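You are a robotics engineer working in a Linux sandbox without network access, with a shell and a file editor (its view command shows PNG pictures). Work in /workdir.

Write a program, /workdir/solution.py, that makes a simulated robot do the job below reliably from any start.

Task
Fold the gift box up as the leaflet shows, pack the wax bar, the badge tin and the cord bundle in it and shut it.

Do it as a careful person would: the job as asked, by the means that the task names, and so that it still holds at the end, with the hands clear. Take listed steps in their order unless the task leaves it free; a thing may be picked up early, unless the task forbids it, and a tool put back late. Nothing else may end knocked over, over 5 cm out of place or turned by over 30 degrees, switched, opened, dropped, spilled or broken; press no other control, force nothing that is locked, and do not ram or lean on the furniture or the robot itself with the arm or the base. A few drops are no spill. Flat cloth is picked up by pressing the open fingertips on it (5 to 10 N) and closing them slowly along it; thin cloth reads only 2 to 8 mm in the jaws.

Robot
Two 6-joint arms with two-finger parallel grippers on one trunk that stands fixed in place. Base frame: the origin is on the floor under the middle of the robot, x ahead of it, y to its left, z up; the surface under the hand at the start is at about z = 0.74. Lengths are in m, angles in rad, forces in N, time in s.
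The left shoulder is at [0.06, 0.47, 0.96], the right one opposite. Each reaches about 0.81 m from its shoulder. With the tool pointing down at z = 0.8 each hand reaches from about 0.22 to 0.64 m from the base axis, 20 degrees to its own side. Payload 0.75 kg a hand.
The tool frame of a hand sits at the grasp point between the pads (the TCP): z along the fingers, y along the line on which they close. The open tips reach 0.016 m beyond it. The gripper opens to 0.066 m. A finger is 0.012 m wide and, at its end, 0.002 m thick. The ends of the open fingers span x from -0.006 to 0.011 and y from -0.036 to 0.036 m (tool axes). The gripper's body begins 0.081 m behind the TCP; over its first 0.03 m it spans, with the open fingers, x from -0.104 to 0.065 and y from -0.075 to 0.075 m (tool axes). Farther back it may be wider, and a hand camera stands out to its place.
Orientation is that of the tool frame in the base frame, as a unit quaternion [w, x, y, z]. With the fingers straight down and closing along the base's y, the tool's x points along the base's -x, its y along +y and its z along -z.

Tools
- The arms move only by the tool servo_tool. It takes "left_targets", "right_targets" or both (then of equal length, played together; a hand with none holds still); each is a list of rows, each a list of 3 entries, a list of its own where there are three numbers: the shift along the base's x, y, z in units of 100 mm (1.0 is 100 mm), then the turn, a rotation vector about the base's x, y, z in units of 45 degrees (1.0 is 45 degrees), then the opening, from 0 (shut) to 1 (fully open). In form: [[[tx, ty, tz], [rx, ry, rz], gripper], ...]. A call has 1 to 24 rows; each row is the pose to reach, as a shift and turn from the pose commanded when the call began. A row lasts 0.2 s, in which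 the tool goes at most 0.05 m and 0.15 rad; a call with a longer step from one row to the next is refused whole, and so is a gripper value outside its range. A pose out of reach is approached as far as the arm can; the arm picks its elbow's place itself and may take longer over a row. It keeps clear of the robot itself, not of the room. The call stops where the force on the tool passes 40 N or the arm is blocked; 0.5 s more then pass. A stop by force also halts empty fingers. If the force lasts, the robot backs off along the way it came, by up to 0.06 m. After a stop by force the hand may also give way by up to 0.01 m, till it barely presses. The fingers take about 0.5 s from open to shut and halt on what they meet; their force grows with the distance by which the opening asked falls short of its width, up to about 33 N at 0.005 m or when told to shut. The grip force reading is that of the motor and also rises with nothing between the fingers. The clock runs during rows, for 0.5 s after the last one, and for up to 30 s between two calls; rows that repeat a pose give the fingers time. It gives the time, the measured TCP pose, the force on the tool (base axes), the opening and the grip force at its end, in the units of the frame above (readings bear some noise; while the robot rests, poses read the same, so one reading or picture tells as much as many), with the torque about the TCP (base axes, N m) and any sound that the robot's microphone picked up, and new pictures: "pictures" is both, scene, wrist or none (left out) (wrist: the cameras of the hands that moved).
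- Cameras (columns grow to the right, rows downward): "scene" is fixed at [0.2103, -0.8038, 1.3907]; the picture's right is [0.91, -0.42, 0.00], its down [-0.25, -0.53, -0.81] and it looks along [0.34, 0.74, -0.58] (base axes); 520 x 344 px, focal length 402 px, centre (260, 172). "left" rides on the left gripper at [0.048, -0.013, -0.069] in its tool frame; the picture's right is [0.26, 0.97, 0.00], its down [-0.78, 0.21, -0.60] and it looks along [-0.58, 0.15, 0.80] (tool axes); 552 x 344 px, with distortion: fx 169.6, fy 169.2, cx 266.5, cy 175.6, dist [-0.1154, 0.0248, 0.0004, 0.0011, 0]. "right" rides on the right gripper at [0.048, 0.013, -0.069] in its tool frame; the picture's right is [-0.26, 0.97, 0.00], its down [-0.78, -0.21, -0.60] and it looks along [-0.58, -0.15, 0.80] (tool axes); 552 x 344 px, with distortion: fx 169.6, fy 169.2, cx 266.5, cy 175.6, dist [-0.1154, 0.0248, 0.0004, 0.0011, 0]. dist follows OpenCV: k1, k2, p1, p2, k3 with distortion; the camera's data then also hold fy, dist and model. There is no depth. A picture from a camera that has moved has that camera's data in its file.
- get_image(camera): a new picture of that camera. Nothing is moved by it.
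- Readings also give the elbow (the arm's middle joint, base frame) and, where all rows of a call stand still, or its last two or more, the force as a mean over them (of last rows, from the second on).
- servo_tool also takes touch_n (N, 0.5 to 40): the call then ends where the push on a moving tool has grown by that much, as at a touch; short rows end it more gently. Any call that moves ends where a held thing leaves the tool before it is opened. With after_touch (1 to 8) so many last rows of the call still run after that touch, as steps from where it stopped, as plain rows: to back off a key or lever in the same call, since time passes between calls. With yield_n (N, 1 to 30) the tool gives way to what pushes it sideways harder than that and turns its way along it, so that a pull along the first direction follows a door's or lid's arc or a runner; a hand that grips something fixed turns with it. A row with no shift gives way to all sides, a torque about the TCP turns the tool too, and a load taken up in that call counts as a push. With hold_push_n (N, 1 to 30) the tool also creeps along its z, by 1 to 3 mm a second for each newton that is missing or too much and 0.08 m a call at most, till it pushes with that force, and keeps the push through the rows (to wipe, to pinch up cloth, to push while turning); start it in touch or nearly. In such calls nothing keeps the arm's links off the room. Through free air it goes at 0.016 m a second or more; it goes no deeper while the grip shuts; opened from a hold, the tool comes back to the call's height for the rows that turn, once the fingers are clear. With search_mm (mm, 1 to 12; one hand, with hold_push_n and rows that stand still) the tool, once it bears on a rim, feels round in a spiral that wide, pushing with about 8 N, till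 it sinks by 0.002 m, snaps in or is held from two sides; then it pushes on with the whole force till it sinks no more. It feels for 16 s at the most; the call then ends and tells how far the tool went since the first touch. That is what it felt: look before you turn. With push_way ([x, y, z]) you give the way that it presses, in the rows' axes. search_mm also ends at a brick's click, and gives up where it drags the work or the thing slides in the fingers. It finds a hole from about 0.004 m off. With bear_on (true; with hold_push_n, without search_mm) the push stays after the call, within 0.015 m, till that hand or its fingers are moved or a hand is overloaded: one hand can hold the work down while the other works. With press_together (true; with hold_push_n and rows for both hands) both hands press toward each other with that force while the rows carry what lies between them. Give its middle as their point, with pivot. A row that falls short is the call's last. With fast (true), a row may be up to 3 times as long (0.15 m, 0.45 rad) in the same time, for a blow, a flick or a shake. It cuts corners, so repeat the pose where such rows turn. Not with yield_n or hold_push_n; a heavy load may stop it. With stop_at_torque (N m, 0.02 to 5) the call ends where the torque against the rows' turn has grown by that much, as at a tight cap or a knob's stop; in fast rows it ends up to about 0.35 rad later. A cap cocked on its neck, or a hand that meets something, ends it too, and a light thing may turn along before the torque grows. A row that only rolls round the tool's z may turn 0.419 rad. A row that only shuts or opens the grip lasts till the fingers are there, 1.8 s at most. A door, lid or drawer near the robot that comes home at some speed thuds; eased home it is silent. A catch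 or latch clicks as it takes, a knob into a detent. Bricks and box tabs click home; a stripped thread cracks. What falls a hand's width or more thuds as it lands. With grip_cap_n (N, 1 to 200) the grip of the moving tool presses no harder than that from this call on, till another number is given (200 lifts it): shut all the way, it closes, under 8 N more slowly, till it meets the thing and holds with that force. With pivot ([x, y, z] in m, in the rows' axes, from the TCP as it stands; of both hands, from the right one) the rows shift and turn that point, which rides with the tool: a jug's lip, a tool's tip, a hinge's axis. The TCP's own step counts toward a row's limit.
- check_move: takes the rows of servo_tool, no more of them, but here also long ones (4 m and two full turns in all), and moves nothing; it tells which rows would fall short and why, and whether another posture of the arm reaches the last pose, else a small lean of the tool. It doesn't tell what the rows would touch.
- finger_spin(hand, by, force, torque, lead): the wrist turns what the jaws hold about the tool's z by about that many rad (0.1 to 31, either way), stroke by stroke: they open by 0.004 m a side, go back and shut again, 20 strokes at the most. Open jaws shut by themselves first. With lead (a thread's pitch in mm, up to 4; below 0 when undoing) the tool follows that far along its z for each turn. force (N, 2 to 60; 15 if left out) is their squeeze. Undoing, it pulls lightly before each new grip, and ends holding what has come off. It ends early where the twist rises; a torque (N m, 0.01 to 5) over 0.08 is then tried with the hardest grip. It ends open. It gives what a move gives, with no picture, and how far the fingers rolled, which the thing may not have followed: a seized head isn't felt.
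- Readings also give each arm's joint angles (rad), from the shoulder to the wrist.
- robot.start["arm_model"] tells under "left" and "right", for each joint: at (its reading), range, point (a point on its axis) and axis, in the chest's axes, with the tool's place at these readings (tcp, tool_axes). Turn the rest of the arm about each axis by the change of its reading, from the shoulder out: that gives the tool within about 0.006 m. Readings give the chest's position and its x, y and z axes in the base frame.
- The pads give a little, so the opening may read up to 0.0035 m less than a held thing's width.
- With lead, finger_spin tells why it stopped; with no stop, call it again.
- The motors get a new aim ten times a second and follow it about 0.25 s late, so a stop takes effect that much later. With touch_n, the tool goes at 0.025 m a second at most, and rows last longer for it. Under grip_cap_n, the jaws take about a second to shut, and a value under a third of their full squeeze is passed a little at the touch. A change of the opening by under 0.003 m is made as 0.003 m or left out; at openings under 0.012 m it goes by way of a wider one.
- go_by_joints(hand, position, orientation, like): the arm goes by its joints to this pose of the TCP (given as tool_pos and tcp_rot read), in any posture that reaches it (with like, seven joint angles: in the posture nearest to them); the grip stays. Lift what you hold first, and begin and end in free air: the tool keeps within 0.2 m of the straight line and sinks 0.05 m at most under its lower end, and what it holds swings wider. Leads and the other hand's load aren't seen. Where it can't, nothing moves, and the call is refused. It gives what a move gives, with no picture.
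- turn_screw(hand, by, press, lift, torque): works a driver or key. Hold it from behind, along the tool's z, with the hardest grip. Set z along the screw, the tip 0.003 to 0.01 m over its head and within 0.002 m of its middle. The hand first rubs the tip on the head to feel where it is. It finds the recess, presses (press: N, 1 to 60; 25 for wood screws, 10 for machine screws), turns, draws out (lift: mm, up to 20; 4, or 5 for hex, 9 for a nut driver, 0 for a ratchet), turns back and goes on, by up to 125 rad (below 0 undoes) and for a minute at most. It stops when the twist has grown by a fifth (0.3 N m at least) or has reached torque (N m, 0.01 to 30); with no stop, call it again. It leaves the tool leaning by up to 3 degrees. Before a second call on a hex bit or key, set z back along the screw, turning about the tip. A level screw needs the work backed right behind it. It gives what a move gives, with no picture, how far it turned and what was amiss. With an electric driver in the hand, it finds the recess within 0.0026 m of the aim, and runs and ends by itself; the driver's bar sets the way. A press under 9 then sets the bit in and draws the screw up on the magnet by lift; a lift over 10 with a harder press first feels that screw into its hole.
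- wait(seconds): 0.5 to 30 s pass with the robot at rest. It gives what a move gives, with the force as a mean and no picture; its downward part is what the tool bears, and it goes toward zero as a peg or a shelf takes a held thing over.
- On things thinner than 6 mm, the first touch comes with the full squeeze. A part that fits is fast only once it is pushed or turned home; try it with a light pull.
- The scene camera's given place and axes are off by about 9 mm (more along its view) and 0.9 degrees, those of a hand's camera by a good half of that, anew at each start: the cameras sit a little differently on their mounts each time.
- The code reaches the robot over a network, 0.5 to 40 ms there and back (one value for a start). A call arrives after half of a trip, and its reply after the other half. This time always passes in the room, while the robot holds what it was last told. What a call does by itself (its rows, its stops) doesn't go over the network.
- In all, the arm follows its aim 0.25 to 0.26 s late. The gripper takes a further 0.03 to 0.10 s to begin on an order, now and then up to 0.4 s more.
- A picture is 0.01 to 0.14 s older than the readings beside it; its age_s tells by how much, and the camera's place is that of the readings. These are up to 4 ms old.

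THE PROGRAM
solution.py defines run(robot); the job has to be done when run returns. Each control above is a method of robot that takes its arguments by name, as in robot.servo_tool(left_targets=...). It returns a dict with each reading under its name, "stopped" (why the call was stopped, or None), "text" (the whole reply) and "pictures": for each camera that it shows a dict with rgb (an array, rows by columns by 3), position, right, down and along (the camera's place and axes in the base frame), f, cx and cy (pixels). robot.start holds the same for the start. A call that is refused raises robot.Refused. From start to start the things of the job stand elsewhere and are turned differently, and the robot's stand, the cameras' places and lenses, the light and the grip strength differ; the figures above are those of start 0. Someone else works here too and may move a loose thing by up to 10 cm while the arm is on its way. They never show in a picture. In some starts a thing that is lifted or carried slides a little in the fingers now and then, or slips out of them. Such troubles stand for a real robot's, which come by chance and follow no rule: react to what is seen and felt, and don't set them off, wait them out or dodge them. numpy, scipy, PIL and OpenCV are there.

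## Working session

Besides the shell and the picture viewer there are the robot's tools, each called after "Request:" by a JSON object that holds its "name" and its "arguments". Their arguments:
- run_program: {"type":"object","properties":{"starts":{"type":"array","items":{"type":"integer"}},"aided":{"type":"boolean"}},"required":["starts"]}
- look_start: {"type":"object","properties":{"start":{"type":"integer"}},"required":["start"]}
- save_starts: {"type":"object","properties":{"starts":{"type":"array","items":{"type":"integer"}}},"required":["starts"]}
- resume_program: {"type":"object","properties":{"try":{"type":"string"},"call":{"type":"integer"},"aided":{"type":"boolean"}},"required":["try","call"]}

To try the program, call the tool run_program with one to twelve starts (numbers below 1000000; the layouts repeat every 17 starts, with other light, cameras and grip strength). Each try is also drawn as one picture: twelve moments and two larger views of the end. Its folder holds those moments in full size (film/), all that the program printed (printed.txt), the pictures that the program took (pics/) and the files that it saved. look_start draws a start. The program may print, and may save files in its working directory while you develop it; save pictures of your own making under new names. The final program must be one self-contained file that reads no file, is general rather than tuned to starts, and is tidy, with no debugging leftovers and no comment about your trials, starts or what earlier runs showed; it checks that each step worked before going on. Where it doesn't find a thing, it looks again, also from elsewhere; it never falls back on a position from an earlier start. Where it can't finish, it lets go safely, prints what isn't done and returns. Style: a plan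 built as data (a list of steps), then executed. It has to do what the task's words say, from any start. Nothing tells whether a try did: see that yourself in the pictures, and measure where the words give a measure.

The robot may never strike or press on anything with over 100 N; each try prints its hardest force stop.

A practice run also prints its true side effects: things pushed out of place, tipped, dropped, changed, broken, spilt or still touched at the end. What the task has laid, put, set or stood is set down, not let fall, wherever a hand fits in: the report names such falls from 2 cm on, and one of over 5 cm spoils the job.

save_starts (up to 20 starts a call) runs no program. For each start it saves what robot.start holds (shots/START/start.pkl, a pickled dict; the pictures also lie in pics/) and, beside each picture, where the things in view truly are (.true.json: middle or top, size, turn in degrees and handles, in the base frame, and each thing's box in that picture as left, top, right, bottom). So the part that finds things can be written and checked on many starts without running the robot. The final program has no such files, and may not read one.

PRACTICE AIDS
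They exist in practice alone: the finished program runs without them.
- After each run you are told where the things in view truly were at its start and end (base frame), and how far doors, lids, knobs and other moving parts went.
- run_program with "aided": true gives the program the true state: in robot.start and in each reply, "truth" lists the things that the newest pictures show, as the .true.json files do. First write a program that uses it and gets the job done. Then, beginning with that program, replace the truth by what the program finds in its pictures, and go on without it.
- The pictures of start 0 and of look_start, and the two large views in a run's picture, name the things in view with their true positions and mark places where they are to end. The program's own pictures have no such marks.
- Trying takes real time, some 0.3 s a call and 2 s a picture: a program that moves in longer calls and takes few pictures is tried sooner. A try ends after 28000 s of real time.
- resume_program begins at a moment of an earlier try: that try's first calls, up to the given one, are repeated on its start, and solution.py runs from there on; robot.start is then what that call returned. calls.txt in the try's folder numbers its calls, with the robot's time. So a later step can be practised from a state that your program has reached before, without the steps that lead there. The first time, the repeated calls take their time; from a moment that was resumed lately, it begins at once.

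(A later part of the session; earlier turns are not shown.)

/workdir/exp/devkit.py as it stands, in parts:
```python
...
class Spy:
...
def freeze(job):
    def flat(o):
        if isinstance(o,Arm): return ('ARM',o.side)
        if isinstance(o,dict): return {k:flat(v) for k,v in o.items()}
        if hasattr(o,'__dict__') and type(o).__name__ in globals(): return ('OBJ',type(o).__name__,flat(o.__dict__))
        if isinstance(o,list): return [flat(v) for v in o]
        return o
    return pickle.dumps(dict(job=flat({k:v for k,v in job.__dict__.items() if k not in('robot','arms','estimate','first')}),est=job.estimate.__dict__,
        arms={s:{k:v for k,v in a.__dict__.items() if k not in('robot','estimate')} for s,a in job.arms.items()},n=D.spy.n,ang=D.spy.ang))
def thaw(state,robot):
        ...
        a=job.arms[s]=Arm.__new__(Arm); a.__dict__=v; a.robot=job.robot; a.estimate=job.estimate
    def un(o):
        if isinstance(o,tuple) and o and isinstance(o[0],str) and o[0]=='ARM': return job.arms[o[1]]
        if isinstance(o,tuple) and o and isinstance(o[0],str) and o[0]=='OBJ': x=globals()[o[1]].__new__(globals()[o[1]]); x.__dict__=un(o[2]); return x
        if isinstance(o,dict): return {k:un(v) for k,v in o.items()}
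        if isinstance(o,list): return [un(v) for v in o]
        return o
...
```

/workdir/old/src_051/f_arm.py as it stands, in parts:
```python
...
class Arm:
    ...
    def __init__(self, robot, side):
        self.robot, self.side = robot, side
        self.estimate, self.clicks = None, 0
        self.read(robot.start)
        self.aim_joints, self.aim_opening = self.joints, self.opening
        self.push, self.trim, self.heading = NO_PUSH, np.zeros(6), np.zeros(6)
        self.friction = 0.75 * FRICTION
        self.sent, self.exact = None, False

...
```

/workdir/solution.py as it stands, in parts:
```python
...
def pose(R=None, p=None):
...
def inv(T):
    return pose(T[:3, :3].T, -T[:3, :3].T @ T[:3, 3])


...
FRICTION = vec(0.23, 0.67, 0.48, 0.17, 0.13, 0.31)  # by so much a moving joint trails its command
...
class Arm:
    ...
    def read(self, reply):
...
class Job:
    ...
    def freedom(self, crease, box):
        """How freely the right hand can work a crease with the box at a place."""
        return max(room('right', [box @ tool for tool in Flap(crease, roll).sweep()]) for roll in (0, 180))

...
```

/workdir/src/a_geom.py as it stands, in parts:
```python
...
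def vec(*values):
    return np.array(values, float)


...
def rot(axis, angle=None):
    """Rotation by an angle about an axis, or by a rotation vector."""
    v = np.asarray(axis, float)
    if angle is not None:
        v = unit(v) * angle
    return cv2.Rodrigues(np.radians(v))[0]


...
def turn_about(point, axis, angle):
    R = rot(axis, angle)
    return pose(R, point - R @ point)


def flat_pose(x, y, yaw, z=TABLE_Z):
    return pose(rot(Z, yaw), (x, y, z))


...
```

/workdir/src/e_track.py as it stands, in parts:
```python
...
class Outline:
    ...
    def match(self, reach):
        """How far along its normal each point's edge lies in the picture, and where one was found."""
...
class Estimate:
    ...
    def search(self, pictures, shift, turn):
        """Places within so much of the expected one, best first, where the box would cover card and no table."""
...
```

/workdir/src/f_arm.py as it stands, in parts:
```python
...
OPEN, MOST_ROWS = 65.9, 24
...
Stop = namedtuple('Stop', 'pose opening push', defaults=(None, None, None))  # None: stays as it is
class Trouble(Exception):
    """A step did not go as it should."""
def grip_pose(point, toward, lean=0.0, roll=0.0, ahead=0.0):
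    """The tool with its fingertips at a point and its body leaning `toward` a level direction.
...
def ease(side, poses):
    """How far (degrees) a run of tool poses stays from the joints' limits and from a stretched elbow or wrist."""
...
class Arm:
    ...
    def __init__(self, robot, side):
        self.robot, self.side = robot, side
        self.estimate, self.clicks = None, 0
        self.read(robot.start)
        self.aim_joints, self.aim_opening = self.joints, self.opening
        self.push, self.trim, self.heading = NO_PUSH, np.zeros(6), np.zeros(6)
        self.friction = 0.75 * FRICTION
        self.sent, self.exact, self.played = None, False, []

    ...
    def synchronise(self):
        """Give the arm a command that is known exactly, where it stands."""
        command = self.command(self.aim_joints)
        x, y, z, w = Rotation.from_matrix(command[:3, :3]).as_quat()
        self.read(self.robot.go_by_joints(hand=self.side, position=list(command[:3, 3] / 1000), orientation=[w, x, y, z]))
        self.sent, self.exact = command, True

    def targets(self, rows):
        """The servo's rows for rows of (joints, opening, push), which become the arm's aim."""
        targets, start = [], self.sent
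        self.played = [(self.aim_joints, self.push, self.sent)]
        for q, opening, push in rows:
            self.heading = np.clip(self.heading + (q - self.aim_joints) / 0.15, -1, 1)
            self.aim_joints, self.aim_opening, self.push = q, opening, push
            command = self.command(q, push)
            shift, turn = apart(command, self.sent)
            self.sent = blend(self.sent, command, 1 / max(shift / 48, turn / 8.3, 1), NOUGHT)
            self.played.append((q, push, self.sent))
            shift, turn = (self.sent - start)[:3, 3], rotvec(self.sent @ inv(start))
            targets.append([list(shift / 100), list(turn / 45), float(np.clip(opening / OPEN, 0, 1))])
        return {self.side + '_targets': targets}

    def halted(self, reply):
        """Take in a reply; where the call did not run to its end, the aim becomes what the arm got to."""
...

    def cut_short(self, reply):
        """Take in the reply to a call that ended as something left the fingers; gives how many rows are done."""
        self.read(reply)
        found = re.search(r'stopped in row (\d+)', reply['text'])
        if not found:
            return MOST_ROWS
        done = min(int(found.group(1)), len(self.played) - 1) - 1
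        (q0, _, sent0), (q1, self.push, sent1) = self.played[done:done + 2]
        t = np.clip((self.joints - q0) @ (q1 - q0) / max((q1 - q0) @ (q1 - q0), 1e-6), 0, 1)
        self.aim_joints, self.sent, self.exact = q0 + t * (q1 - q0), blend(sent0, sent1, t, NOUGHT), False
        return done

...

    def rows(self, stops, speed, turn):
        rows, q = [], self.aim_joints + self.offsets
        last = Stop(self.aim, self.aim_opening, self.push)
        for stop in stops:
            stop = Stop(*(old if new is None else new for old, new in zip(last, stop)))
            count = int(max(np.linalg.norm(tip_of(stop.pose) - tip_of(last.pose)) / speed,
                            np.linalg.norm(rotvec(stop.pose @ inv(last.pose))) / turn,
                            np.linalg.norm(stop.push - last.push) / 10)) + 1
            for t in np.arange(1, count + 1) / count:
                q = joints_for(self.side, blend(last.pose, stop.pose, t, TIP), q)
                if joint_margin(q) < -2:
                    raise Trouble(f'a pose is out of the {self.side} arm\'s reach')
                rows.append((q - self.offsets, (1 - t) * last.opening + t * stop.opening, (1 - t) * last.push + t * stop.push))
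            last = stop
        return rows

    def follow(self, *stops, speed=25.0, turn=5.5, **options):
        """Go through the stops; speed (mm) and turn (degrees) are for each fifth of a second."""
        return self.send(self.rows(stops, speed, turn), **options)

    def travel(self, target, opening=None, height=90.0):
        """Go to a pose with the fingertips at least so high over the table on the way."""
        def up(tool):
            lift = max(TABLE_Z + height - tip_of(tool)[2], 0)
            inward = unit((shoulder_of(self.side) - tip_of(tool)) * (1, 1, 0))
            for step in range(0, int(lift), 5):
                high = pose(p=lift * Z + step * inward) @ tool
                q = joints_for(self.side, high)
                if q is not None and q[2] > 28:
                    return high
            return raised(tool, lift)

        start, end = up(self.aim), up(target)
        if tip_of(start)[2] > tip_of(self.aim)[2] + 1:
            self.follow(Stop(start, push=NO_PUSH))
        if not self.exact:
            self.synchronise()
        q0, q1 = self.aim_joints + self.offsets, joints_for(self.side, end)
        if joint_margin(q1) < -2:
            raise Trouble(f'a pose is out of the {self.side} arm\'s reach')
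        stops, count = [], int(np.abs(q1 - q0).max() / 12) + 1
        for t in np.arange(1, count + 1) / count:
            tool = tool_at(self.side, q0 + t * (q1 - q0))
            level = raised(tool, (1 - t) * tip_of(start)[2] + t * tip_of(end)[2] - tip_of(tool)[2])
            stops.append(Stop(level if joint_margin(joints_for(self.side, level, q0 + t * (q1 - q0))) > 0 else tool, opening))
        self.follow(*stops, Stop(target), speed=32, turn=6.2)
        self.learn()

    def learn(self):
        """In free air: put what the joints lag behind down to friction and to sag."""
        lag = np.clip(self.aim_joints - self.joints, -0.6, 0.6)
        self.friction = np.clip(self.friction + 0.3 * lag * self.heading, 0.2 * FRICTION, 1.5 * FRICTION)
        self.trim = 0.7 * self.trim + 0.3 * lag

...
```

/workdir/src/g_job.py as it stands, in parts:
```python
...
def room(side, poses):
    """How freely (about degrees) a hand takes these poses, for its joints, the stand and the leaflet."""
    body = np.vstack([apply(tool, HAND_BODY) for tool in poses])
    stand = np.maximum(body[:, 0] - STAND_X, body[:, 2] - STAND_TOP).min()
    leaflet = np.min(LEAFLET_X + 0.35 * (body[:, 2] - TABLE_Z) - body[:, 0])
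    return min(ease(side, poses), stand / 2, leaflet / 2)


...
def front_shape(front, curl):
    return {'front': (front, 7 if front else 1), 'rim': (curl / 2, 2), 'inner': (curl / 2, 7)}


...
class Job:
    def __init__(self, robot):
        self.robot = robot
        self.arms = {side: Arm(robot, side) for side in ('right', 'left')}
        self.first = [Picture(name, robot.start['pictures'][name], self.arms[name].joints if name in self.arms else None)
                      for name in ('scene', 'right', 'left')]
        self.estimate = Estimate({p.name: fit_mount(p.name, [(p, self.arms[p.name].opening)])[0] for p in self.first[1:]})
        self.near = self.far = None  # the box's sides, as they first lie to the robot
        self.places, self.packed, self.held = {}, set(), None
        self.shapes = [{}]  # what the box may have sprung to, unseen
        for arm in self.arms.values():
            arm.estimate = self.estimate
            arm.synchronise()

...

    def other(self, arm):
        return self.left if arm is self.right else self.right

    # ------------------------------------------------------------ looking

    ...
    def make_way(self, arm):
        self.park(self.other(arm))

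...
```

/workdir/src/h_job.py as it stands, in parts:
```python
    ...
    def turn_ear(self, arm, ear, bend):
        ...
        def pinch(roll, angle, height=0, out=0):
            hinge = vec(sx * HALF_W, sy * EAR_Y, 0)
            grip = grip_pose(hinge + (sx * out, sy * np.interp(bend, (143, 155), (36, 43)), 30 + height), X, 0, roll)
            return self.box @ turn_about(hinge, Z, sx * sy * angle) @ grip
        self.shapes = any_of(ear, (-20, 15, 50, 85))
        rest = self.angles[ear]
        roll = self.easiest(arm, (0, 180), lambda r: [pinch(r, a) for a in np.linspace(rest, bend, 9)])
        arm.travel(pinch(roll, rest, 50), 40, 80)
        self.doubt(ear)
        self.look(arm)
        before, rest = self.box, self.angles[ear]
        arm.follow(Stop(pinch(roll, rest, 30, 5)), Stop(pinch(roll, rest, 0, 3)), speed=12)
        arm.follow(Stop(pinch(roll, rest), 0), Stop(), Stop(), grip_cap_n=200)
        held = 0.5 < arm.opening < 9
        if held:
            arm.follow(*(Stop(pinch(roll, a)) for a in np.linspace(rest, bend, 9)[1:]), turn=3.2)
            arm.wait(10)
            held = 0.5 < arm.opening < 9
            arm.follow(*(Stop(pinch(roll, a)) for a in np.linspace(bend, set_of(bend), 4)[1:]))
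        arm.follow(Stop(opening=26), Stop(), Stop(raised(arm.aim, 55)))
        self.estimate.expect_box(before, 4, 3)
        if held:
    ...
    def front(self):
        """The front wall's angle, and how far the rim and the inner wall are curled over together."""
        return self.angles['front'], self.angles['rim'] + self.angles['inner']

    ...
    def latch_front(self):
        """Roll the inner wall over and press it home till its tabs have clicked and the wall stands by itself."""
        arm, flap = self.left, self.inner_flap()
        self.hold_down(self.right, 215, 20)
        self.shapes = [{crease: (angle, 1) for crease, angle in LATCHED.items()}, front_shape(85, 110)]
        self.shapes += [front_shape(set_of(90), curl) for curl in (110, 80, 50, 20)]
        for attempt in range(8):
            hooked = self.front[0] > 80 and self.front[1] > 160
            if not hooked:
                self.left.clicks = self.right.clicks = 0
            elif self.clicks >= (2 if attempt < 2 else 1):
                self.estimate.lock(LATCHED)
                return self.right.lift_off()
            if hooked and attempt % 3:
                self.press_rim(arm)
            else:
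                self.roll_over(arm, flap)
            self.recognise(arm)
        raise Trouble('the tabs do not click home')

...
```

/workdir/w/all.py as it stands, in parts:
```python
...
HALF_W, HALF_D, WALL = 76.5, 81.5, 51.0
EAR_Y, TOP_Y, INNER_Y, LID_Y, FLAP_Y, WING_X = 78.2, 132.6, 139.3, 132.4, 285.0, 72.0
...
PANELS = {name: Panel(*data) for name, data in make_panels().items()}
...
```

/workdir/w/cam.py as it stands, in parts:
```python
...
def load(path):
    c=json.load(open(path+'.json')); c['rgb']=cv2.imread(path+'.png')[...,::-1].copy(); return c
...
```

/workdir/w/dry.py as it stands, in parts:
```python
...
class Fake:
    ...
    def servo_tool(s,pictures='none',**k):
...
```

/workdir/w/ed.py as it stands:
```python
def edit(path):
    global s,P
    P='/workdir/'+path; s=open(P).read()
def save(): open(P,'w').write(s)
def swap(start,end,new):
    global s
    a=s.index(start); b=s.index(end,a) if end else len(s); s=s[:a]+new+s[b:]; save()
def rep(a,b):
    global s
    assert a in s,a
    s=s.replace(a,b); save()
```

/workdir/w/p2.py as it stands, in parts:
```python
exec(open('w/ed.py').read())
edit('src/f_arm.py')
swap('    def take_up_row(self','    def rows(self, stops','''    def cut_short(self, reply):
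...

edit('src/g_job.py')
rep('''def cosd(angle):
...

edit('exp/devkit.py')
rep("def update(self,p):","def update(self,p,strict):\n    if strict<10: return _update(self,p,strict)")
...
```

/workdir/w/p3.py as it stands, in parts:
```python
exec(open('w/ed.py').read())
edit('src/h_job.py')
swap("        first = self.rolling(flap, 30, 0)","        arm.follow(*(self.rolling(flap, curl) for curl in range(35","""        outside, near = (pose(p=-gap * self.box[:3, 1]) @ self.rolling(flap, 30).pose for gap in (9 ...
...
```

```bash
cd /workdir && python3 w/acts.py 52 0 6 | cut -c1-760; grep -E "^[a-z]" runs/052_start0/log.txt runs/052_start6/log.txt | cut -c1-150
```

```text
--- 0
sides 418s drag:473,-534,20 L pry(s-11) L pry(s-26) L pry(s-33) L bend(s-70) L squash(s-88) L carry:466,-423,150(s-88) L pry(s+11) L pry(s+28) L bend(s+70) L squash(s+90) L
clear 84s sight pick set_down sight drag_item sight pick set_down sight drag_item sight pick set_down
backears 108s carry:337,-1,180(s+89) turn_ear(front0,be+84,s+90,s-88,be-84)
startfront 69s L pry(rim0,inner17) L
frontears 90s turn_ear(back-1,lid0,s+90,fe+91,s-88,fe-92)
raise 39s L pull_up(back0,front51,rim1,inner18,lid0)
latch 50s roll_over(s+90,front90,back0,rim80,inner100,s-88,lid0,CLICK) latch_front
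wings 1309s drag:311,-47,176 L pry(w-5) L pry(w-24) L pry(w-32) L carry:316,-40,180(s-90) L bend L bend L bend L bend L carry:323,-40,180(s-91) L bend L bend L bend L bend L carry:324,-40,180 L bend L bend !!the wing- does not stay up L bend L bend L bend L carry:324,-39,180 L bend L bend L bend L bend L bend L carry:324,-39,180 L bend L bend L bend L bend L bend L carry:324,-40,180 !!the wing- does not stay up L bend L bend L bend L bend L bend L carry:325,-39,180 L bend L bend L bend L bend L bend L carry:326,-40,180 L bend L bend L bend L bend !!the wing- does not stay up L bend L carry:324,-38,180 L bend L bend L bend L bend L bend L carry:325,-39,180 L bend L bend L bend L bend L carry:325,-38,180 
--- 6
sides 762s L pry(s+20) L drag:474,-482,-162 L pry(s+22) L pry(s+32) L bend(s+68) L squash(s+89) L carry:348,-453,165 drag:325,-453,162 L pry(s-4) L drag:332,-461,167 !!the box does not move L drag:413,-384,176 carry:479,-298,176 L squash(s+93) L carry:415,-307,170(s+89) drag:325,-320,174 L pry(s-22) L pry(s-22) L pry(s-23) L pry(s-33) L bend(s-70) drag:296,-318,174 L squash(s-90) L
clear 140s sight pick sight pick set_down sight drag_item sight pick set_down sight drag_item sight drag_item sight drag_item sight pick set_down
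backears 108s carry:336,0,180(s-88) turn_ear(s+92,be+84,s-90,be-85)
startfront 118s L pry(inner8,rim0) L pry(inner31,rim2) L
frontears 155s !!a pose is out of the left arm's reach !!a pose is out of the left arm's reach !!a pose is out of the left arm's reach !!a pose is out of the left arm's reach !!a pose is out of the left arm's reach
runs/052_start0/log.txt:stand the wings of the lid up: the wing- does not stay up
runs/052_start0/log.txt:stand the wings of the lid up: the wing- does not stay up
runs/052_start0/log.txt:stand the wings of the lid up: the wing- does not stay up
runs/052_start0/log.txt:stand the wings of the lid up: the wing- does not stay up
runs/052_start0/log.txt:stand the wings of the lid up: the wing- does not stay up
runs/052_start6/log.txt:stand the sides up: the box does not move
runs/052_start6/log.txt:turn the front ears in: a pose is out of the left arm's reach
runs/052_start6/log.txt:turn the front ears in: a pose is out of the left arm's reach
runs/052_start6/log.txt:turn the front ears in: a pose is out of the left arm's reach
runs/052_start6/log.txt:turn the front ears in: a pose is out of the left arm's reach
runs/052_start6/log.txt:turn the front ears in: a pose is out of the left arm's reach
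```

```bash
cd /workdir && sed -n '/== wings/,$p' runs/052_start0/log.txt | sed 's/\.follow//' | cut -c1-150 | grep -n "" | sed -n '44,82p'; sed -n '/== frontears/,$p' runs/052_start6/log.txt | sed 's/\.follow//' | cut -c1-170 | head -22
```

```text
44:#425 look r 122/1/0 moved[-1.4 -1.  -0.6] err[3.1 3.3 0.6] w-=4(5)
45:#426 922s pry r [-91 206 20] L3 e[-3.5 -3.1 7.5] F[2 1 2] w65.9/0 | 310,-48,175 
46:#427 look r 110/4/0 moved[-0.2  0.1  0. ] err[2.9 3.4 0.7] 
47:#428 924s pry.approach r [-91 206 12] L3 e[-3.3 -2.9 7.0] F[1 1 2] w65.9/0 | 310,-48,175 
48:#429 926s pry.approach r [-91 207 10] L3 e[-3.0 -1.9 5.5] F[1 1 1] w65.9/0 | 310,-48,175 
49:#430 928s pry.approach r [-91 206 10] L3 e[-3.6 -3.2 5.4] F[-0 -1 3] w65.9/0 | 310,-48,175 
50:#431 929s pry.approach r [-92 207 11] L3 e[-4.1 -1.6 6.1] F[-2 -1 1] w65.9/0 | 310,-48,175 
51:#432 931s pry.press r [-89 209 3] L4 e[-0.6 0.2 0.6] F[1 0 14] w65.9/0 | 310,-48,175 
52:#433 932s pry.press r [-89 209 3] L3 e[-0.7 0.3 0.5] F[-1 -1 21] w65.5/0 | 310,-48,175 
53:#434 932s level_by_feel r [-89 209 2] L3 e[-0.3 0.3 1.4] F[-1 -1 24] w65.2/0 | 310,-48,175 
54:#435 933s level_by_feel r [-88 210 2] L3 e[0.4 0.6 1.1] F[-2 -1 17] w65.9/0 | 310,-48,175 
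55:#436 934s level_by_feel r [-88 210 2] L2 e[0.4 0.7 0.7] F[-5 -3 12] w65.9/0 | 310,-48,175 
56:#437 934s level_by_feel r [-88 210 2] L2 e[0.5 0.7 0.7] F[-6 -3 14] w65.9/0 | 310,-48,175 
57:#438 935s pry.bear r [-88 210 2] L2 e[0.6 0.8 0.7] F[-5 -1 17] w65.5/0 | 310,-48,175 
58:#439 936s pry.bear r [-88 210 3] L2 e[0.6 0.9 0.8] F[-5 -3 23] w65.5/0 | 310,-48,175 
59:#440 937s pry r [-84 210 2] L2 e[0.9 0.9 0.5] F[-6 -3 22] w58.7/13 | 310,-48,175 
60:#441 940s pry r [-83 210 9] L11 e[1.5 1.2 0.0] F[-9 -7 16] w57.2/12 | 310,-48,175 w-=23
61:#442 941s pry.bear r [-83 210 9] L11 e[1.6 1.3 0.2] F[-10 -8 22] w57.2/13 | 310,-48,175 
62:#443 942s pry.bear r [-83 210 9] L11 e[1.6 1.3 0.2] F[-12 -8 24] w57.2/13 | 310,-48,175 
63:#444 947s wait r [-83 210 9] L11 e[1.6 1.4 0.3] F[-11 -7 24] w57.2/12 | 310,-48,175 
64:#445 949s pry r [-81 211 13] L19 e[1.5 1.6 0.0] F[-11 -7 24] w55.8/13 | 310,-48,175 w-=35
65:#446 955s wait r [-79 213 12] L18 e[3.3 4.2 -0.9] F[-9 -5 21] w50.4/10 | 308,-49,174 w-=31
66:#447 957s pry r [-78 213 15] L26 e[2.7 4.4 -2.1] F[-6 -2 29] w49.3/10 | 308,-49,174 w-=40
67:#448 958s pry.bear r [-78 213 15] L26 e[2.8 4.4 -2.0] F[-6 -1 26] w49.3/10 | 308,-49,174 
68:#449 964s wait r [-78 213 15] L26 e[2.9 4.4 -2.0] F[-8 -3 23] w49.3/10 | 307,-49,174 
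69:#450 966s pry r [-76 214 17] L32 e[1.5 4.9 -3.1] F[-10 0 29] w46.1/6 | 307,-49,174 w-=46
70:#451 966s pry.bear r [-76 214 17] L32 e[1.6 4.9 -3.0] F[-10 0 28] w46.1/6 | 307,-49,174 
71:#452 975s wait r [-76 214 17] L33 e[1.7 5.0 -3.0] F[-10 -0 29] w46.1/6 | 307,-49,174 
72:#453 977s pry r [-76 213 17] L34 e[1.7 4.2 -2.6] F[-3 -0 14] w47.5/0 | 306,-49,174 w-=24
73:#454 979s pry r [-80 208 80] L35 e[-2.3 -1.1 0.7] F[1 1 -3] w65.9/0 | 305,-48,174 
74:#455 982s look_at_flap.travel r [-74 208 81] L0 e[-1.8 -1.2 1.3] F[6 3 -0] w65.9/0 | 305,-48,174 
75:#456 look r 128/1/1 moved[-4.  -0.7 -1.6] err[3.9 2.7 0.1] w-=23(24)
76:#457 984s pry r [-93 203 33] L1 e[-5.5 -5.9 8.5] F[-1 -1 2] w65.9/0 | 305,-48,174 
77:#458 look r 95/2/0 moved[-0.2  0.1 -0. ] err[3.7 2.8 0.1] w-=22(24)
78:#459 986s pry.approach r [-93 204 16] L1 e[-5.4 -4.7 8.6] F[-1 -0 3] w65.9/0 | 305,-48,174 
79:#460 988s pry.approach r [-92 206 13] L1 e[-3.7 -3.3 6.3] F[-1 -1 2] w65.9/0 | 305,-48,174 
80:#461 989s pry.approach r [-91 206 12] L1 e[-3.5 -3.0 5.4] F[-0 -1 3] w65.9/0 | 305,-48,174 
81:#462 991s pry.approach r [-91 206 12] L1 e[-2.6 -2.6 5.2] F[-0 1 2] w65.9/0 | 305,-48,174 
82:#463 992s pry.press r [-88 209 3] L0 e[-0.1 0.4 0.4] F[-2 -1 15] w65.9/0 | 305,-48,174 
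== frontears at call 603
#604 1130s park.travel l [1 -150 150] L0 e[-0.7 1.8 0.9] F[-0 0 -4] w66.0/0 | 339,-15,180 
#605 1132s park.travel l [16 -392 172] L0 e[0.7 -0.2 2.4] F[-5 2 -0] w66.0/0 | 339,-15,180 
#606 1136s hold_down.travel r [1 212 70] L0 e[1.0 2.3 -2.9] F[-0 0 2] w66.0/0 | 339,-15,180 
#607 look r 163/4/1 moved[ 0.4  0.3 -0. ] err[ 3.4  3.1 -0.4] rim=11(1) inner=18(31)
#608 1138s hold_down r [2 211 8] L0 e[2.0 0.5 -1.2] F[-2 -1 2] w66.0/0 | 339,-15,180 
#609 1140s hold_down.press r [1 210 4] L0 e[1.1 0.3 1.1] F[3 3 22] w65.2/0 | 339,-15,180 
#610 1141s hold_down.press r [1 210 4] L0 e[1.0 0.3 1.1] F[2 2 22] w65.0/0 | 339,-15,180 
#611 1141s hold_down.press r [1 210 4] L0 e[1.2 0.3 1.1] F[1 2 17] w65.3/0 | 339,-15,180 
turn the front ears in: a pose is out of the left arm's reach
#612 1142s wait r [1 210 4] L0 e[1.2 0.2 1.1] F[0 3 17] w65.3/0 | 339,-15,180 
#613 1143s let_go r [1 210 4] L0 e[0.0 -0.1 -0.0] F[-1 -1 0] w65.8/0 | 339,-15,180 
#614 1146s let_go r [42 247 96] L0 e[-0.3 -0.6 0.0] F[-2 -3 -2] w66.0/0 | 339,-15,180 
#615 1147s wait l [17 -393 172] L0 e[1.7 -0.9 2.1] F[-2 1 -1] w66.0/0 | 339,-15,180 
#616 1148s let_go l [17 -393 172] L0 e[0.0 0.0 0.0] F[-1 0 0] w66.0/0 | 339,-15,180 
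#617 1149s park.travel r [42 246 149] L0 e[-0.4 -1.3 -0.3] F[-0 1 -3] w66.0/0 | 339,-15,180 
#618 1154s park.travel r [10 368 170] L0 e[0.6 0.0 0.5] F[-4 -2 -1] w66.0/0 | 339,-15,180 
#619 1155s carry_out.travel r [9 368 230] L0 e[-0.2 0.1 0.6] F[-0 -0 -2] w66.0/0 | 339,-15,180 
#620 1158s carry_out.travel r [-0 107 230] L0 e[0.6 -1.4 0.7] F[4 6 -2] w66.0/0 | 339,-15,180 
#621 refind ok moved[-1.1 -2.1  0.2] err[ 2.3  0.9 -0.2] rim=11(1) inner=18(31)
#622 1169s hold_down.travel r [-0 209 73] L0 e[-0.3 -0.7 -0.5] F[0 -1 2] w66.0/0 | 339,-15,180 
#623 look r 150/4/2 moved[ 0.3  1.4 -0. ] err[ 2.7  2.3 -0.3] rim=11(1) inner=18(31)
```

```bash
cd /workdir && sed -n '/== wings/,$p' runs/052_start0/log.txt | sed 's/\.follow//' | cut -c1-170 | grep -n "" | sed -n '1,12p;104,128p'; python3 - <<'E'
import pickle
exec(open('/workdir/solution.py').read().split('import pickle,signal')[0])
np.set_printoptions(precision=2,suppress=True)
st=pickle.load(open('/workdir/runs/052_start0/states.pkl','rb'))
for k in('sides','clear','startfront','latch','wings'):
    d=pickle.loads(st[k][1]); a=d['arms']['right']; print(k,a['trim'],a['friction']/FRICTION,d['est']['x'][10:16])
E
```

```text
1:== wings at call 382
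2:#383 859s park.travel l [-7 -75 154] L2 e[-4.6 -3.2 4.1] F[0 1 -3] w65.9/0 | 336,0,180 
3:#385 863s park.travel l [7 -375 172] L0 e[-1.2 1.7 2.1] F[-3 2 0] w65.9/0 | 336,0,180 
4:#386 867s drag_box.travel r [-12 197 87] L2 e[-11.8 -7.6 14.1] F[2 5 1] w65.9/0 | 336,0,180 
5:#387 look r 70/1/1 moved[ 0.2 -0.7  0. ] err[2.9 2.6 0. ] 
6:#388 869s drag_box r [-13 196 28] L2 e[-12.7 -8.6 18.6] F[-2 -2 2] w65.9/0 | 336,0,180 
7:#389 871s drag_box.press r [-6 202 12] L2 e[-6.4 -3.4 9.3] F[-2 -1 2] w65.9/0 | 336,0,180 
8:#390 871s drag_box.press r [-3 205 7] L3 e[-3.2 -0.1 4.5] F[-0 -0 1] w65.9/0 | 336,0,180 
9:#391 872s drag_box.press r [-2 206 5] L3 e[-1.8 1.1 2.4] F[1 -0 7] w65.9/0 | 336,0,180 
10:#392 873s drag_box.press r [-2 206 5] L3 e[-1.9 0.9 2.2] F[-2 -1 13] w65.9/0 | 336,0,180 
11:#393 874s drag_box r [34 253 6] L4 e[5.2 4.3 3.0] F[-4 -6 6] w65.9/0 | 312,-44,176 
12:#394 877s drag_box r [-2 209 92] L6 e[-10.5 -4.8 11.3] F[1 0 -4] w65.9/0 | 311,-47,176 
104:#485 1038s carry_box r [-82 -7 36] L2 e[-5.7 -6.8 10.3] F[3 3 3] w2.2/30 | 303,-49,172 s-=90
105:#486 1039s carry_box r [-92 -27 36] L2 e[-5.3 -6.1 9.8] F[5 8 3] w1.8/30 | 316,-40,180 
106:#487 1041s carry_box r [-83 -4 79] L1 e[-6.2 -4.4 -1.4] F[0 -0 -3] w50.0/0 | 316,-40,180 
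107:#488 look s 272/-0/1 moved[ 4.6 -0.6 -0. ] err[ 1.6  3.4 -0. ] 
108:#488 look r 54/-0/0 moved[ 0.3 -0.1 -0. ] err[ 2.   3.3 -0. ] 
109:#489 1045s look_at_flap.travel r [-80 202 87] L2 e[-8.4 -6.8 7.2] F[-4 -5 -2] w65.9/0 | 316,-40,180 
110:#490 look r 121/1/1 moved[-0.  -0.4 -0. ] err[ 1.9  2.9 -0.1] 
111:#491 1048s bend r [-114 202 82] L43 e[-8.7 -7.0 11.9] F[10 5 1] w43.9/0 | 316,-40,180 
112:#492 1050s bend r [-91 204 31] L44 e[-7.9 -5.4 6.9] F[-9 -3 -4] w43.9/0 | 316,-40,180 
113:#493 1052s bend r [-99 201 31] L44 e[-8.7 -7.7 11.3] F[5 2 2] w0.0/26 | 310,-39,178 
114:#494 1055s bend r [-97 202 80] L44 e[-7.0 -6.6 5.3] F[-5 -2 -3] w40.0/0 | 310,-39,178 
115:#495 1058s look_at_flap.travel r [-80 203 88] L1 e[-7.8 -5.6 8.3] F[-6 -3 -1] w65.5/0 | 310,-39,178 
116:#496 look r 116/1/1 moved[-4.9  1.2 -2.3] err[ 3.   3.1 -0.4] 
117:#497 1061s bend r [-115 201 84] L43 e[-9.9 -7.7 13.4] F[8 5 1] w43.9/0 | 310,-39,178 
118:#498 1063s bend r [-89 203 31] L44 e[-6.8 -6.0 6.4] F[-8 -4 -3] w43.9/0 | 310,-39,178 
119:#499 1065s bend r [-99 201 33] L44 e[-8.9 -8.2 13.6] F[8 3 2] w0.0/26 | 305,-37,176 
120:#500 1068s bend r [-96 203 80] L44 e[-5.5 -5.9 5.2] F[-4 -2 -3] w40.0/0 | 305,-37,176 
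121:#501 1071s look_at_flap.travel r [-80 204 88] L1 e[-7.9 -4.8 7.8] F[-5 -4 -2] w65.9/0 | 305,-37,176 
122:#502 look r 131/1/1 moved[-5.   1.4 -1.7] err[ 2.9  2.6 -0.1] 
123:#503 1074s bend r [-116 201 85] L43 e[-10.3 -8.5 14.7] F[8 4 1] w43.6/0 | 305,-37,176 
124:#504 1077s bend r [-88 203 31] L45 e[-5.2 -5.6 6.5] F[-7 -3 -3] w43.6/0 | 305,-37,176 
125:#505 1079s bend r [-100 201 35] L43 e[-9.7 -8.4 15.0] F[7 2 2] w0.0/26 | 300,-36,174 
126:#506 1081s bend r [-95 203 80] L45 e[-4.3 -5.8 4.8] F[-5 -3 -1] w40.0/0 | 300,-36,174 
127:#507 1084s look_at_flap.travel r [-78 203 87] L1 e[-6.3 -5.5 7.1] F[-5 -3 -2] w65.9/0 | 300,-36,174 
128:#508 look r 132/1/1 moved[-5.   2.  -1.9] err[3.  3.6 0. ] 
sides [0. 0. 0. 0. 0. 0.] [0.75 0.75 0.75 0.75 0.75 0.75] [-0.02 -0.05 -0.02  1.02 -1.61 -0.77]
clear [-0.01  0.01 -0.06  0.05 -0.   -0.02] [0.99 1.01 1.17 0.2  0.93 1.5 ] [-0.1  -0.25  0.43  1.2  -1.9  -0.82]
startfront [-0.01  0.    0.12  0.06 -0.13  0.01] [0.93 0.68 0.6  0.2  0.2  1.  ] [-0.05 -0.37  0.52  1.19 -1.91 -0.69]
latch [ 0.05  0.05  0.11 -0.03 -0.15  0.18] [0.78 0.71 0.85 0.56 1.43 0.2 ] [-0.03 -0.41  0.52  1.15 -1.9  -0.69]
wings [ 0.05  0.05  0.11 -0.03 -0.15  0.18] [0.78 0.71 0.85 0.56 1.43 0.2 ] [-0.03 -0.41  0.53  1.14 -1.92 -0.7 ]
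```

```bash
cd /workdir && for s in 0 2; do sed -n '/== latch/,/== wings/p' runs/052_start$s/log.txt | grep -E "roll_over.follow|lift_off" | sed -n '1,4p;$p' | cut -c1-130; done; echo; for s in 0 1 2 3 5; do python3 - $s <<'E'
import re,sys
# free-air errors after travel, larger than 4.5 mm
L=open(f'/workdir/runs/052_start{sys.argv[1]}/log.txt').read().split('\n'); out=[]; prev={}
for l in L:
    m=re.match(r'#(\d+) \d+s (\S+travel) (\w) .* e\[(.*?)\]',l)
    if m:
        e=sum(float(v)**2 for v in m[4].split())**.5
        if e>5 and not prev.get(m[3]): out.append(f"{m[1]}{m[3]}:{e:.0f}")
        prev[m[3]]=e>5
print(sys.argv[1],' '.join(out[:25]))
E
done
```

```text
#367 819s roll_over.follow l [1 -94 53] L45 e[1.2 0.5 -1.1] F[4 -6 4] w65.9/0 | 338,-4,180 tilt1 z0 back=0.7 front=90.5 rim=7.6 in
#370 829s roll_over.follow l [-2 -71 19] L6 e[-2.3 -0.2 0.1] F[-2 4 2] w26.6/2 | 338,-4,180 s-=90.0 fe+=90.1 fe-=90.0 rim=96.5 inn
#371 831s roll_over.follow l [-4 -78 26] L1 e[-4.3 0.7 7.0] F[-5 6 -3] w9.7/17 | 340,-4,179 tilt2 z2 back=1.9 s-=88.4 front=89.8 f
#372 832s roll_over.follow l [-4 -78 26] L1 e[-4.2 0.3 6.9] F[-3 5 -3] w8.3/31 | 340,-4,179 tilt2 z4 back=1.0 lid=0.7 rim=73.8 inn
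#382 858s latch_front.lift_off r [-13 214 95] L2 e[-10.7 -7.7 12.1] F[1 -0 -3] w65.9/0 | 336,0,180 
#372 816s roll_over.follow l [2 -96 52] L45 e[1.7 -1.6 -2.1] F[4 -6 3] w65.7/0 | 337,-2,-180 tilt1 z0 inner=26.8 front=90.6 back=0
#374 824s roll_over.follow l [-2 -70 19] L6 e[-1.6 1.0 0.6] F[3 -6 5] w28.1/2 | 337,-2,-180 s+=90.2 inner=56.0 back=-0.0 rim=96.2 
#375 826s roll_over.follow l [-2 -78 20] L2 e[-1.8 0.1 0.9] F[-4 5 -2] w8.8/12 | 337,-2,180 inner=110.9 fe+=89.7 rim=69.5 s-=89.4 
#376 832s roll_over.follow l [-2 -78 20] L2 e[-1.8 -0.1 1.2] F[-4 4 -3] w8.7/13 | 337,-2,180 inner=110.4
#383 852s latch_front.lift_off r [0 219 81] L0 e[0.6 0.8 -1.7] F[-0 -0 -3] w65.9/0 | 337,-2,180 

0 282r:6 383l:7 386r:20 482r:7
1 659r:20 1063l:5 1225l:6
2 69r:5 92r:5 215l:5 286r:5 561r:7 662r:5 737l:5 743l:6 746l:6 781l:5 794r:5
3 200l:7 543r:23 1225l:5
5 244r:5
```

```bash
cd /workdir && cat > w/p4.py <<'EOF'
exec(open('w/ed.py').read())
edit('src/f_arm.py')
swap('    def cut_short(self','    def rows(self, stops','''    def bear_again(self, reply):
        """A stop of the other arm leaves this one resting without force: give it back its push."""
        aim = Stop(self.aim, self.aim_opening, self.push)
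        self.halted(reply)
        if aim.push.any():
            self.follow(aim)

    def send(self, rows, pictures='none', **options):
        """Play rows, call after call; they go on where something leaves the fingers, as the caller checks its grip."""
        for _ in range(len(rows) // MOST_ROWS + 6):
            batch, rows = rows[:MOST_ROWS], rows[MOST_ROWS:]
            reply = self.robot.servo_tool(**self.targets(batch), pictures=pictures, **options)
            if self.halted(reply):
                if reply['stopped']:
                    self.partner.bear_again(reply)
                if 'held thing left' not in reply['text']:
                    break
                row = re.search(r'stopped in row (\\d+)', reply['text'])
                rows = batch[min(int(row.group(1)), len(batch)) - 1 if row else -1:] + rows
            if not rows:
                return reply
        raise Trouble(f"the {self.side} arm halted: {reply['stopped'] or 'out of reach'}")

''')
rep("        self.played = [(self.aim_joints, self.push, self.sent)]\n","")
rep("            self.played.append((q, push, self.sent))\n","")
rep("self.sent, self.exact, self.played = None, False, []","self.sent, self.exact = None, False")
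rep("self.estimate, self.clicks = None, 0","self.estimate, self.partner, self.clicks = None, None, 0")
rep('''        self.learn()

''','''        if np.linalg.norm(self.lag) > 6:
            self.synchronise()
        else:
            self.learn()

''')
edit('src/g_job.py')
rep("arm.estimate = self.estimate\n","arm.estimate, arm.partner = self.estimate, self.left if arm is self.right else self.right\n")
rep('''    def other(self, arm):
        return self.left if arm is self.right else self.right

''','')
rep("self.other(arm)","arm.partner")
edit('src/h_job.py')
rep(", front_shape(85, 110)]","]")
rep("hooked = self.front[0] > 80 and self.front[1] > 160","hooked = self.front[0] > 80")
rep('''            grip = grip_pose(hinge + (sx * out, sy * np.interp(bend, (143, 155), (36, 43)), 30 + height), X, 0, roll)
            return self.box @ turn_about(hinge, Z, sx * sy * angle) @ grip
''','''            tip = hinge + rot(Z, sx * sy * angle) @ (sx * out, sy * np.interp(bend, (143, 155), (36, 43)), 30 + height)
            return self.box @ grip_pose(tip, rot(Z, sx * sy * max(angle, -5)) @ X, 0, roll)
''')
rep('''        arm.follow(Stop(pinch(roll, rest), 0), Stop(), Stop(), grip_cap_n=200)
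''','''        rest = max(rest, -5)
        arm.follow(Stop(pinch(roll, rest), 20), Stop(opening=0), Stop(), Stop(), speed=8, grip_cap_n=200)
''')
edit('exp/devkit.py')
rep("if k not in('robot','estimate')} for s,a","if k not in('robot','estimate','partner')} for s,a")
rep("    def un(o):","    job.arms['left'].partner=job.arms['right']; job.arms['right'].partner=job.arms['left']\n    def un(o):")
EOF
python3 w/p4.py; cat > w/t50.py <<'EOF'
exec(''.join(open(f).read() for f in sorted(__import__('glob').glob('/workdir/src/[a-z]_*.py'))))
for ear,side,bend in (('back ear+','right',143),('back ear-','right',143),('front ear+','left',155),('front ear-','left',155)):
  sx,sy=np.sign(PANELS[ear].point[:2]); out=[]
  for d in ((0,0,0),(-18,0,0),(18,0,0),(0,-18,0),(0,18,0),(0,0,6),(0,0,-6)):
    box=flat_pose(340+d[0],d[1],180+d[2])
    def pinch(roll,angle,height=0,out=0):
        hinge = vec(sx * HALF_W, sy * EAR_Y, 0)
        tip = hinge + rot(Z, sx * sy * angle) @ (sx * out, sy * np.interp(bend, (143, 155), (36, 43)), 30 + height)
        return box @ grip_pose(tip, rot(Z, sx * sy * max(angle, -5)) @ X, 0, roll)
    out.append('|'.join(f"{ease(side,r):.0f},{room(side,r):.0f}" for roll in (0,180) for r in [[pinch(roll,a) for a in np.linspace(-30,bend,9)]]))
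  print(ear,'  '.join(out))
EOF
python3 w/t50.py; sed -n '/== sides/,/== clear/p' runs/052_start6/log.txt | grep -vE "look [lrs]" | sed 's/\.follow//' | grep -E "drag_box|carry_box|not move" | cut -c1-130 | sed -n '1,50p' | awk 'NR%1==0' | grep -v "press\|travel" | head -30
```

```text
back ear+ 4,-4|17,-4  6,-4|15,-4  2,1|19,1  3,-4|18,-4  5,-4|16,-4  -3,-3|25,-1  11,-4|9,-4
back ear- 21,21|-90,-90  23,23|-90,-90  19,19|-90,-90  24,24|-90,-90  18,18|-90,-90  19,19|-90,-90  23,23|-90,-90
front ear+ 17,-4|-90,-90  15,-4|-90,-90  19,-1|-90,-90  16,-4|-90,-90  18,-4|-90,-90  9,-4|-1,-4  25,-3|-90,-90
front ear- -90,-90|19,19  -90,-90|21,21  -90,-90|16,16  -90,-90|16,16  -90,-90|22,22  -90,-90|21,21  -90,-90|17,17
#32 76s drag_box r [0 206 9] L0 e[0.2 1.4 0.3] F[-1 0 2] w66.0/0 | 469,-196,-162 
#36 82s drag_box r [39 339 5] L1 e[-3.3 -5.4 2.1] F[4 -8 11] w66.0/0 | 485,-296,-166 
#37 83s drag_box r [-2 204 78] L0 e[-0.8 -0.9 -2.4] F[-0 1 -3] w66.0/0 | 485,-296,-166 
#41 89s drag_box r [1 -1 10] L0 e[0.9 -1.0 0.8] F[-0 1 2] w66.0/0 | 485,-296,-166 
#43 94s drag_box r [45 134 5] L0 e[2.1 -5.4 1.5] F[-4 -4 8] w66.0/0 | 479,-416,-164 
#44 95s drag_box r [5 1 76] L0 e[1.0 0.2 -3.1] F[0 -0 -4] w66.0/0 | 478,-416,-164 
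#48 99s drag_box r [1 -1 10] L0 e[0.5 -0.5 1.3] F[0 1 2] w66.0/0 | 478,-416,-164 
#50 103s drag_box r [31 79 4] L0 e[2.0 -3.3 1.2] F[1 -4 6] w66.0/0 | 474,-482,-162 
#51 104s drag_box r [4 2 78] L0 e[-0.2 -0.4 -0.8] F[0 0 -2] w66.0/0 | 474,-482,-162 
#114 253s carry_box r [77 0 25] L0 e[0.3 0.5 -0.2] F[-0 -0 2] w50.2/0 | 519,-469,-164 
#115 254s carry_box r [77 0 25] L0 e[0.6 0.5 -0.8] F[-1 1 4] w2.2/20 | 518,-470,-164 
#116 256s carry_box r [163 -55 25] L0 e[0.4 -0.5 -0.1] F[-3 2 -3] w2.0/20 | 424,-460,-179 
#117 258s carry_box r [74 -1 82] L0 e[-2.2 -1.4 1.5] F[-0 0 -3] w50.3/0 | 423,-460,-179 
#121 262s carry_box r [78 1 26] L0 e[1.9 0.7 0.3] F[-1 -0 2] w50.3/0 | 423,-460,-179 
#122 263s carry_box r [78 1 25] L0 e[1.9 0.7 -0.7] F[-1 0 6] w2.2/20 | 420,-460,-179 
#123 264s carry_box r [121 -14 27] L0 e[-0.8 0.6 1.3] F[-3 1 -3] w2.0/20 | 377,-456,173 tilt1 z2 
#124 266s carry_box r [73 -1 82] L0 e[-3.1 -0.9 1.4] F[0 1 -3] w49.6/0 | 376,-456,173 
#128 270s carry_box r [77 -0 26] L0 e[0.4 -0.3 0.3] F[-1 -0 2] w49.6/0 | 376,-456,173 
#129 271s carry_box r [78 -0 25] L1 e[1.3 -0.2 -0.9] F[-1 0 1] w2.2/20 | 375,-456,173 
#130 272s carry_box r [104 -10 26] L0 e[0.5 -0.1 0.3] F[-3 -0 -3] w2.2/20 | 348,-453,166 
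#131 274s carry_box r [77 -1 82] L0 e[0.3 -0.8 1.1] F[1 -0 -4] w50.0/0 | 348,-453,165 
#136 284s drag_box r [4 203 11] L0 e[4.3 -1.9 2.2] F[-1 1 2] w65.8/0 | 348,-453,165 
#141 289s drag_box r [26 208 5] L1 e[1.8 -4.5 1.6] F[-7 0 6] w65.6/0 | 334,-455,164 
#142 290s drag_box r [6 202 80] L1 e[-1.5 0.0 0.3] F[-0 -0 -2] w65.8/0 | 333,-454,164 
#146 294s drag_box r [-0 204 8] L0 e[-0.4 -0.9 -0.5] F[-1 1 1] w65.8/0 | 333,-454,164 
#151 299s drag_box r [14 205 5] L1 e[3.6 -2.5 1.8] F[-7 0 4] w65.8/0 | 326,-453,162 
#152 300s drag_box r [10 203 80] L1 e[0.9 -0.9 0.0] F[1 1 -4] w65.8/0 | 325,-453,162 
#182 346s drag_box r [0 206 10] L0 e[0.0 1.0 0.7] F[-1 -1 1] w66.0/0 | 316,-451,163 
```

```bash
cd /workdir && cat > w/t51.py <<'EOF'
exec(''.join(open(f).read() for f in sorted(__import__('glob').glob('/workdir/src/[a-z]_*.py'))))
fr=lambda crease,box: Job.freedom(None,crease,box)
for crease,yaws in (('side-',(150,165,180)),('wing-',(180,)),('wing+',(180,)),('flap',(180,))):
  hinge=inv(pose(p=PANELS[crease].point*(1,1,0)))
  for yaw in yaws:
    print(crease,yaw,'hinge y:',*(f'{y:4d}' for y in range(-560,-170,30)))
    for x in (345,365,385,405,425,445,465):
        print('   x',x,'      ',*(f"{fr(crease,flat_pose(x,y,yaw)@hinge):4.0f}" for y in range(-560,-170,30)))
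EOF
python3 w/t51.py | sed -n '1,32p'; python3 - <<'E'
import pickle
exec(open('/workdir/solution.py').read().split('import pickle,signal')[0])
d=pickle.loads(pickle.load(open('/workdir/runs/052_start6/states.pkl','rb'))['sides'][1]); print({k:v[:2,3].round() for k,v in d['job']['places'].items()})
E
```

```text
side- 150 hinge y: -560 -530 -500 -470 -440 -410 -380 -350 -320 -290 -260 -230 -200
   x 345          -0    3    5    5    5    5    5    5    5    5    5    5    5
   x 365           1    4    7   10   13   15   15   15   15   15   15   15   15
   x 385           1    4    7   10   13   15   15   15   15   15   15   15   15
   x 405           2    5    8   11   14   17   20   20   20   19   18   16   15
   x 425           3    6    8   11   14   17   17   17   16   15   14   13   11
   x 445           4    6    9   11   12   13   13   13   12   11   10    8    6
   x 465          -2    3    5    7    8    8    8    8    8    7    5    3   -3
side- 165 hinge y: -560 -530 -500 -470 -440 -410 -380 -350 -320 -290 -260 -230 -200
   x 345          -6   -6   -2    0    0    0    0    0    0    0    0    0    0
   x 365          -7   -5   -2    1    5    8   10   10   10   10   10   10   10
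   x 385          -7   -5   -2    1    5    8   11   14   15   15   15   14   12
   x 405          -7   -4   -1    2    5    8   11   14   15   14   12   10    7
   x 425          -6   -4   -1    2    5    8   11   12   11   10    8    5    2
   x 445          -6   -4   -1    2    5    8    9    8    7    5    2   -5  -25
   x 465          -8   -3   -0    2    3    3    3    2   -2   -8  -22  -90  -90
side- 180 hinge y: -560 -530 -500 -470 -440 -410 -380 -350 -320 -290 -260 -230 -200
   x 345           1   -1   -4   -7   -4   -1    1    1    1    1    1    1    1
   x 365           2   -1   -4   -6   -4   -1    2    5    8   11   11   11   10
   x 385           2   -1   -4   -8   -4   -1    2    5    8   11   12    9    5
   x 405           2   -1   -4   -6   -4   -1    2    5    8   10    7    4   -4
   x 425           1   -2   -5   -8   -5   -2    1    4    7    5    1  -10  -90
   x 445           1   -2   -5   -7   -5   -2    1    4    1   -6  -90  -90  -90
   x 465          -5   -2   -5   -7   -5   -2   -5  -11  -90  -90  -90  -90  -90
wing- 180 hinge y: -560 -530 -500 -470 -440 -410 -380 -350 -320 -290 -260 -230 -200
   x 345           2   -1   -4   -6   -4   -1    2    4    4    4    4    4    4
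   x 365           2   -1   -5   -7   -5   -1    2    5    8   11   12   12   10
   x 385           1   -2   -4   -7   -4   -2    1    4    7   10   12   10    6
   x 405           1   -2   -5   -7   -5   -2    1    4    7   10    8    5   -0
   x 425           1   -2   -5   -7   -5   -2    1    4    7    6    3   -4  -90
   x 445           1   -2   -5   -7   -5   -2    1    4    3   -2  -13  -90  -90
   x 465          -0   -2   -5   -8   -5   -2   -0   -5  -14  -90  -90  -90  -90
{'wax bar': array([612.,  43.]), 'badge tin': array([471.,  77.]), 'cord bundle': array([ 653., -107.])}
```

```bash
cd /workdir && python3 w/acts.py 52 1 2 3 5 | grep -E "^(---|sides|wings|flap|topack|shut|startfront|raise)" | cut -c1-520
```

```text
--- 1
sides 568s drag:482,-481,-162 L pry(s+19) L pry(s+27) L bend(s+68) L squash(s+88) L carry:355,-451,164(s+88) drag:339,-446,162 L pry L pry L pry(s-19) L pry(s-20) L pry(s-20) L pry(s-20) L pry(s-20) L drag:323,-407,171 L pry(s-19) L drag:346,-407,175 carry:353,-405,165(s+88) L bend(s-69) L squash(s-94) L
startfront 64s L pry(inner16,rim0) L
raise 39s L pull_up(inner19,rim1,front51,back0)
--- 2
sides 424s drag:432,-186,-179 L pry(s+10) L pry(s+27) L bend(s+69) L squash(s+88) L carry:349,-222,166(s+88) drag:325,-226,167 L pry(s-5) L pry(s-22) L pry(s-30) L bend(s+87,s-70) L squash(s-88) L
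startfront 69s L pry(inner18,rim0) L
raise 40s L pull_up(inner20,front49,rim1,back0,lid0)
wings 528s carry:310,-37,-180 L pry(w-13) L pry(w-32,s+89) L bend(w-42) L bend(w-46) carry:310,-33,180 L bend(w-70) L squash(w-97) L drag:380,-37,-169 carry:472,-35,180 L pry(w+24) L pry(w+33) L carry:477,-36,-180 L bend(w+68) L squash(w+71,w-92) L carry:476,-37,-180 L squash(w+88) L
flap 147s L pry(flap22) L pry(flap30) L carry:402,-2,-180 L bend(flap70) L
topack 55s drag:350,40,169 carry:324,-4,180(back0) drag:324,44,180
shut 166s drag:332,-9,-179(flap70) hold_tray lift_lid(w-89,lid15) swing_lid(back90,lid63) tuck_flap(back87,lid83,flap92) press_lid(back88,lid93,flap87)
--- 3
sides 406s drag:467,-206,-169 L pry(s+19) L pry(s+27) L bend(s+68) drag:469,-224,-171 L squash(s+88) L carry:361,-225,165(s+88) L pry L pry(s-10) L pry(s-26) L bend(s-70) L squash(s-89) L
startfront 72s L pry(rim1,inner22) L
raise 39s L pull_up(back0,front51,rim0,inner19)
--- 5
sides 416s drag:463,-233,-164 L pry(s+19) L pry(s+27) L bend(s+69) L squash(s+89) L carry:355,-227,165 L pry(s-19) drag:327,-230,165 L pry(s-27) L bend(s-70) L squash(s-89) L
startfront 60s L pry(rim0,inner14) L
raise 40s L pull_up(front51,rim1,inner18,back0,lid0)
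```

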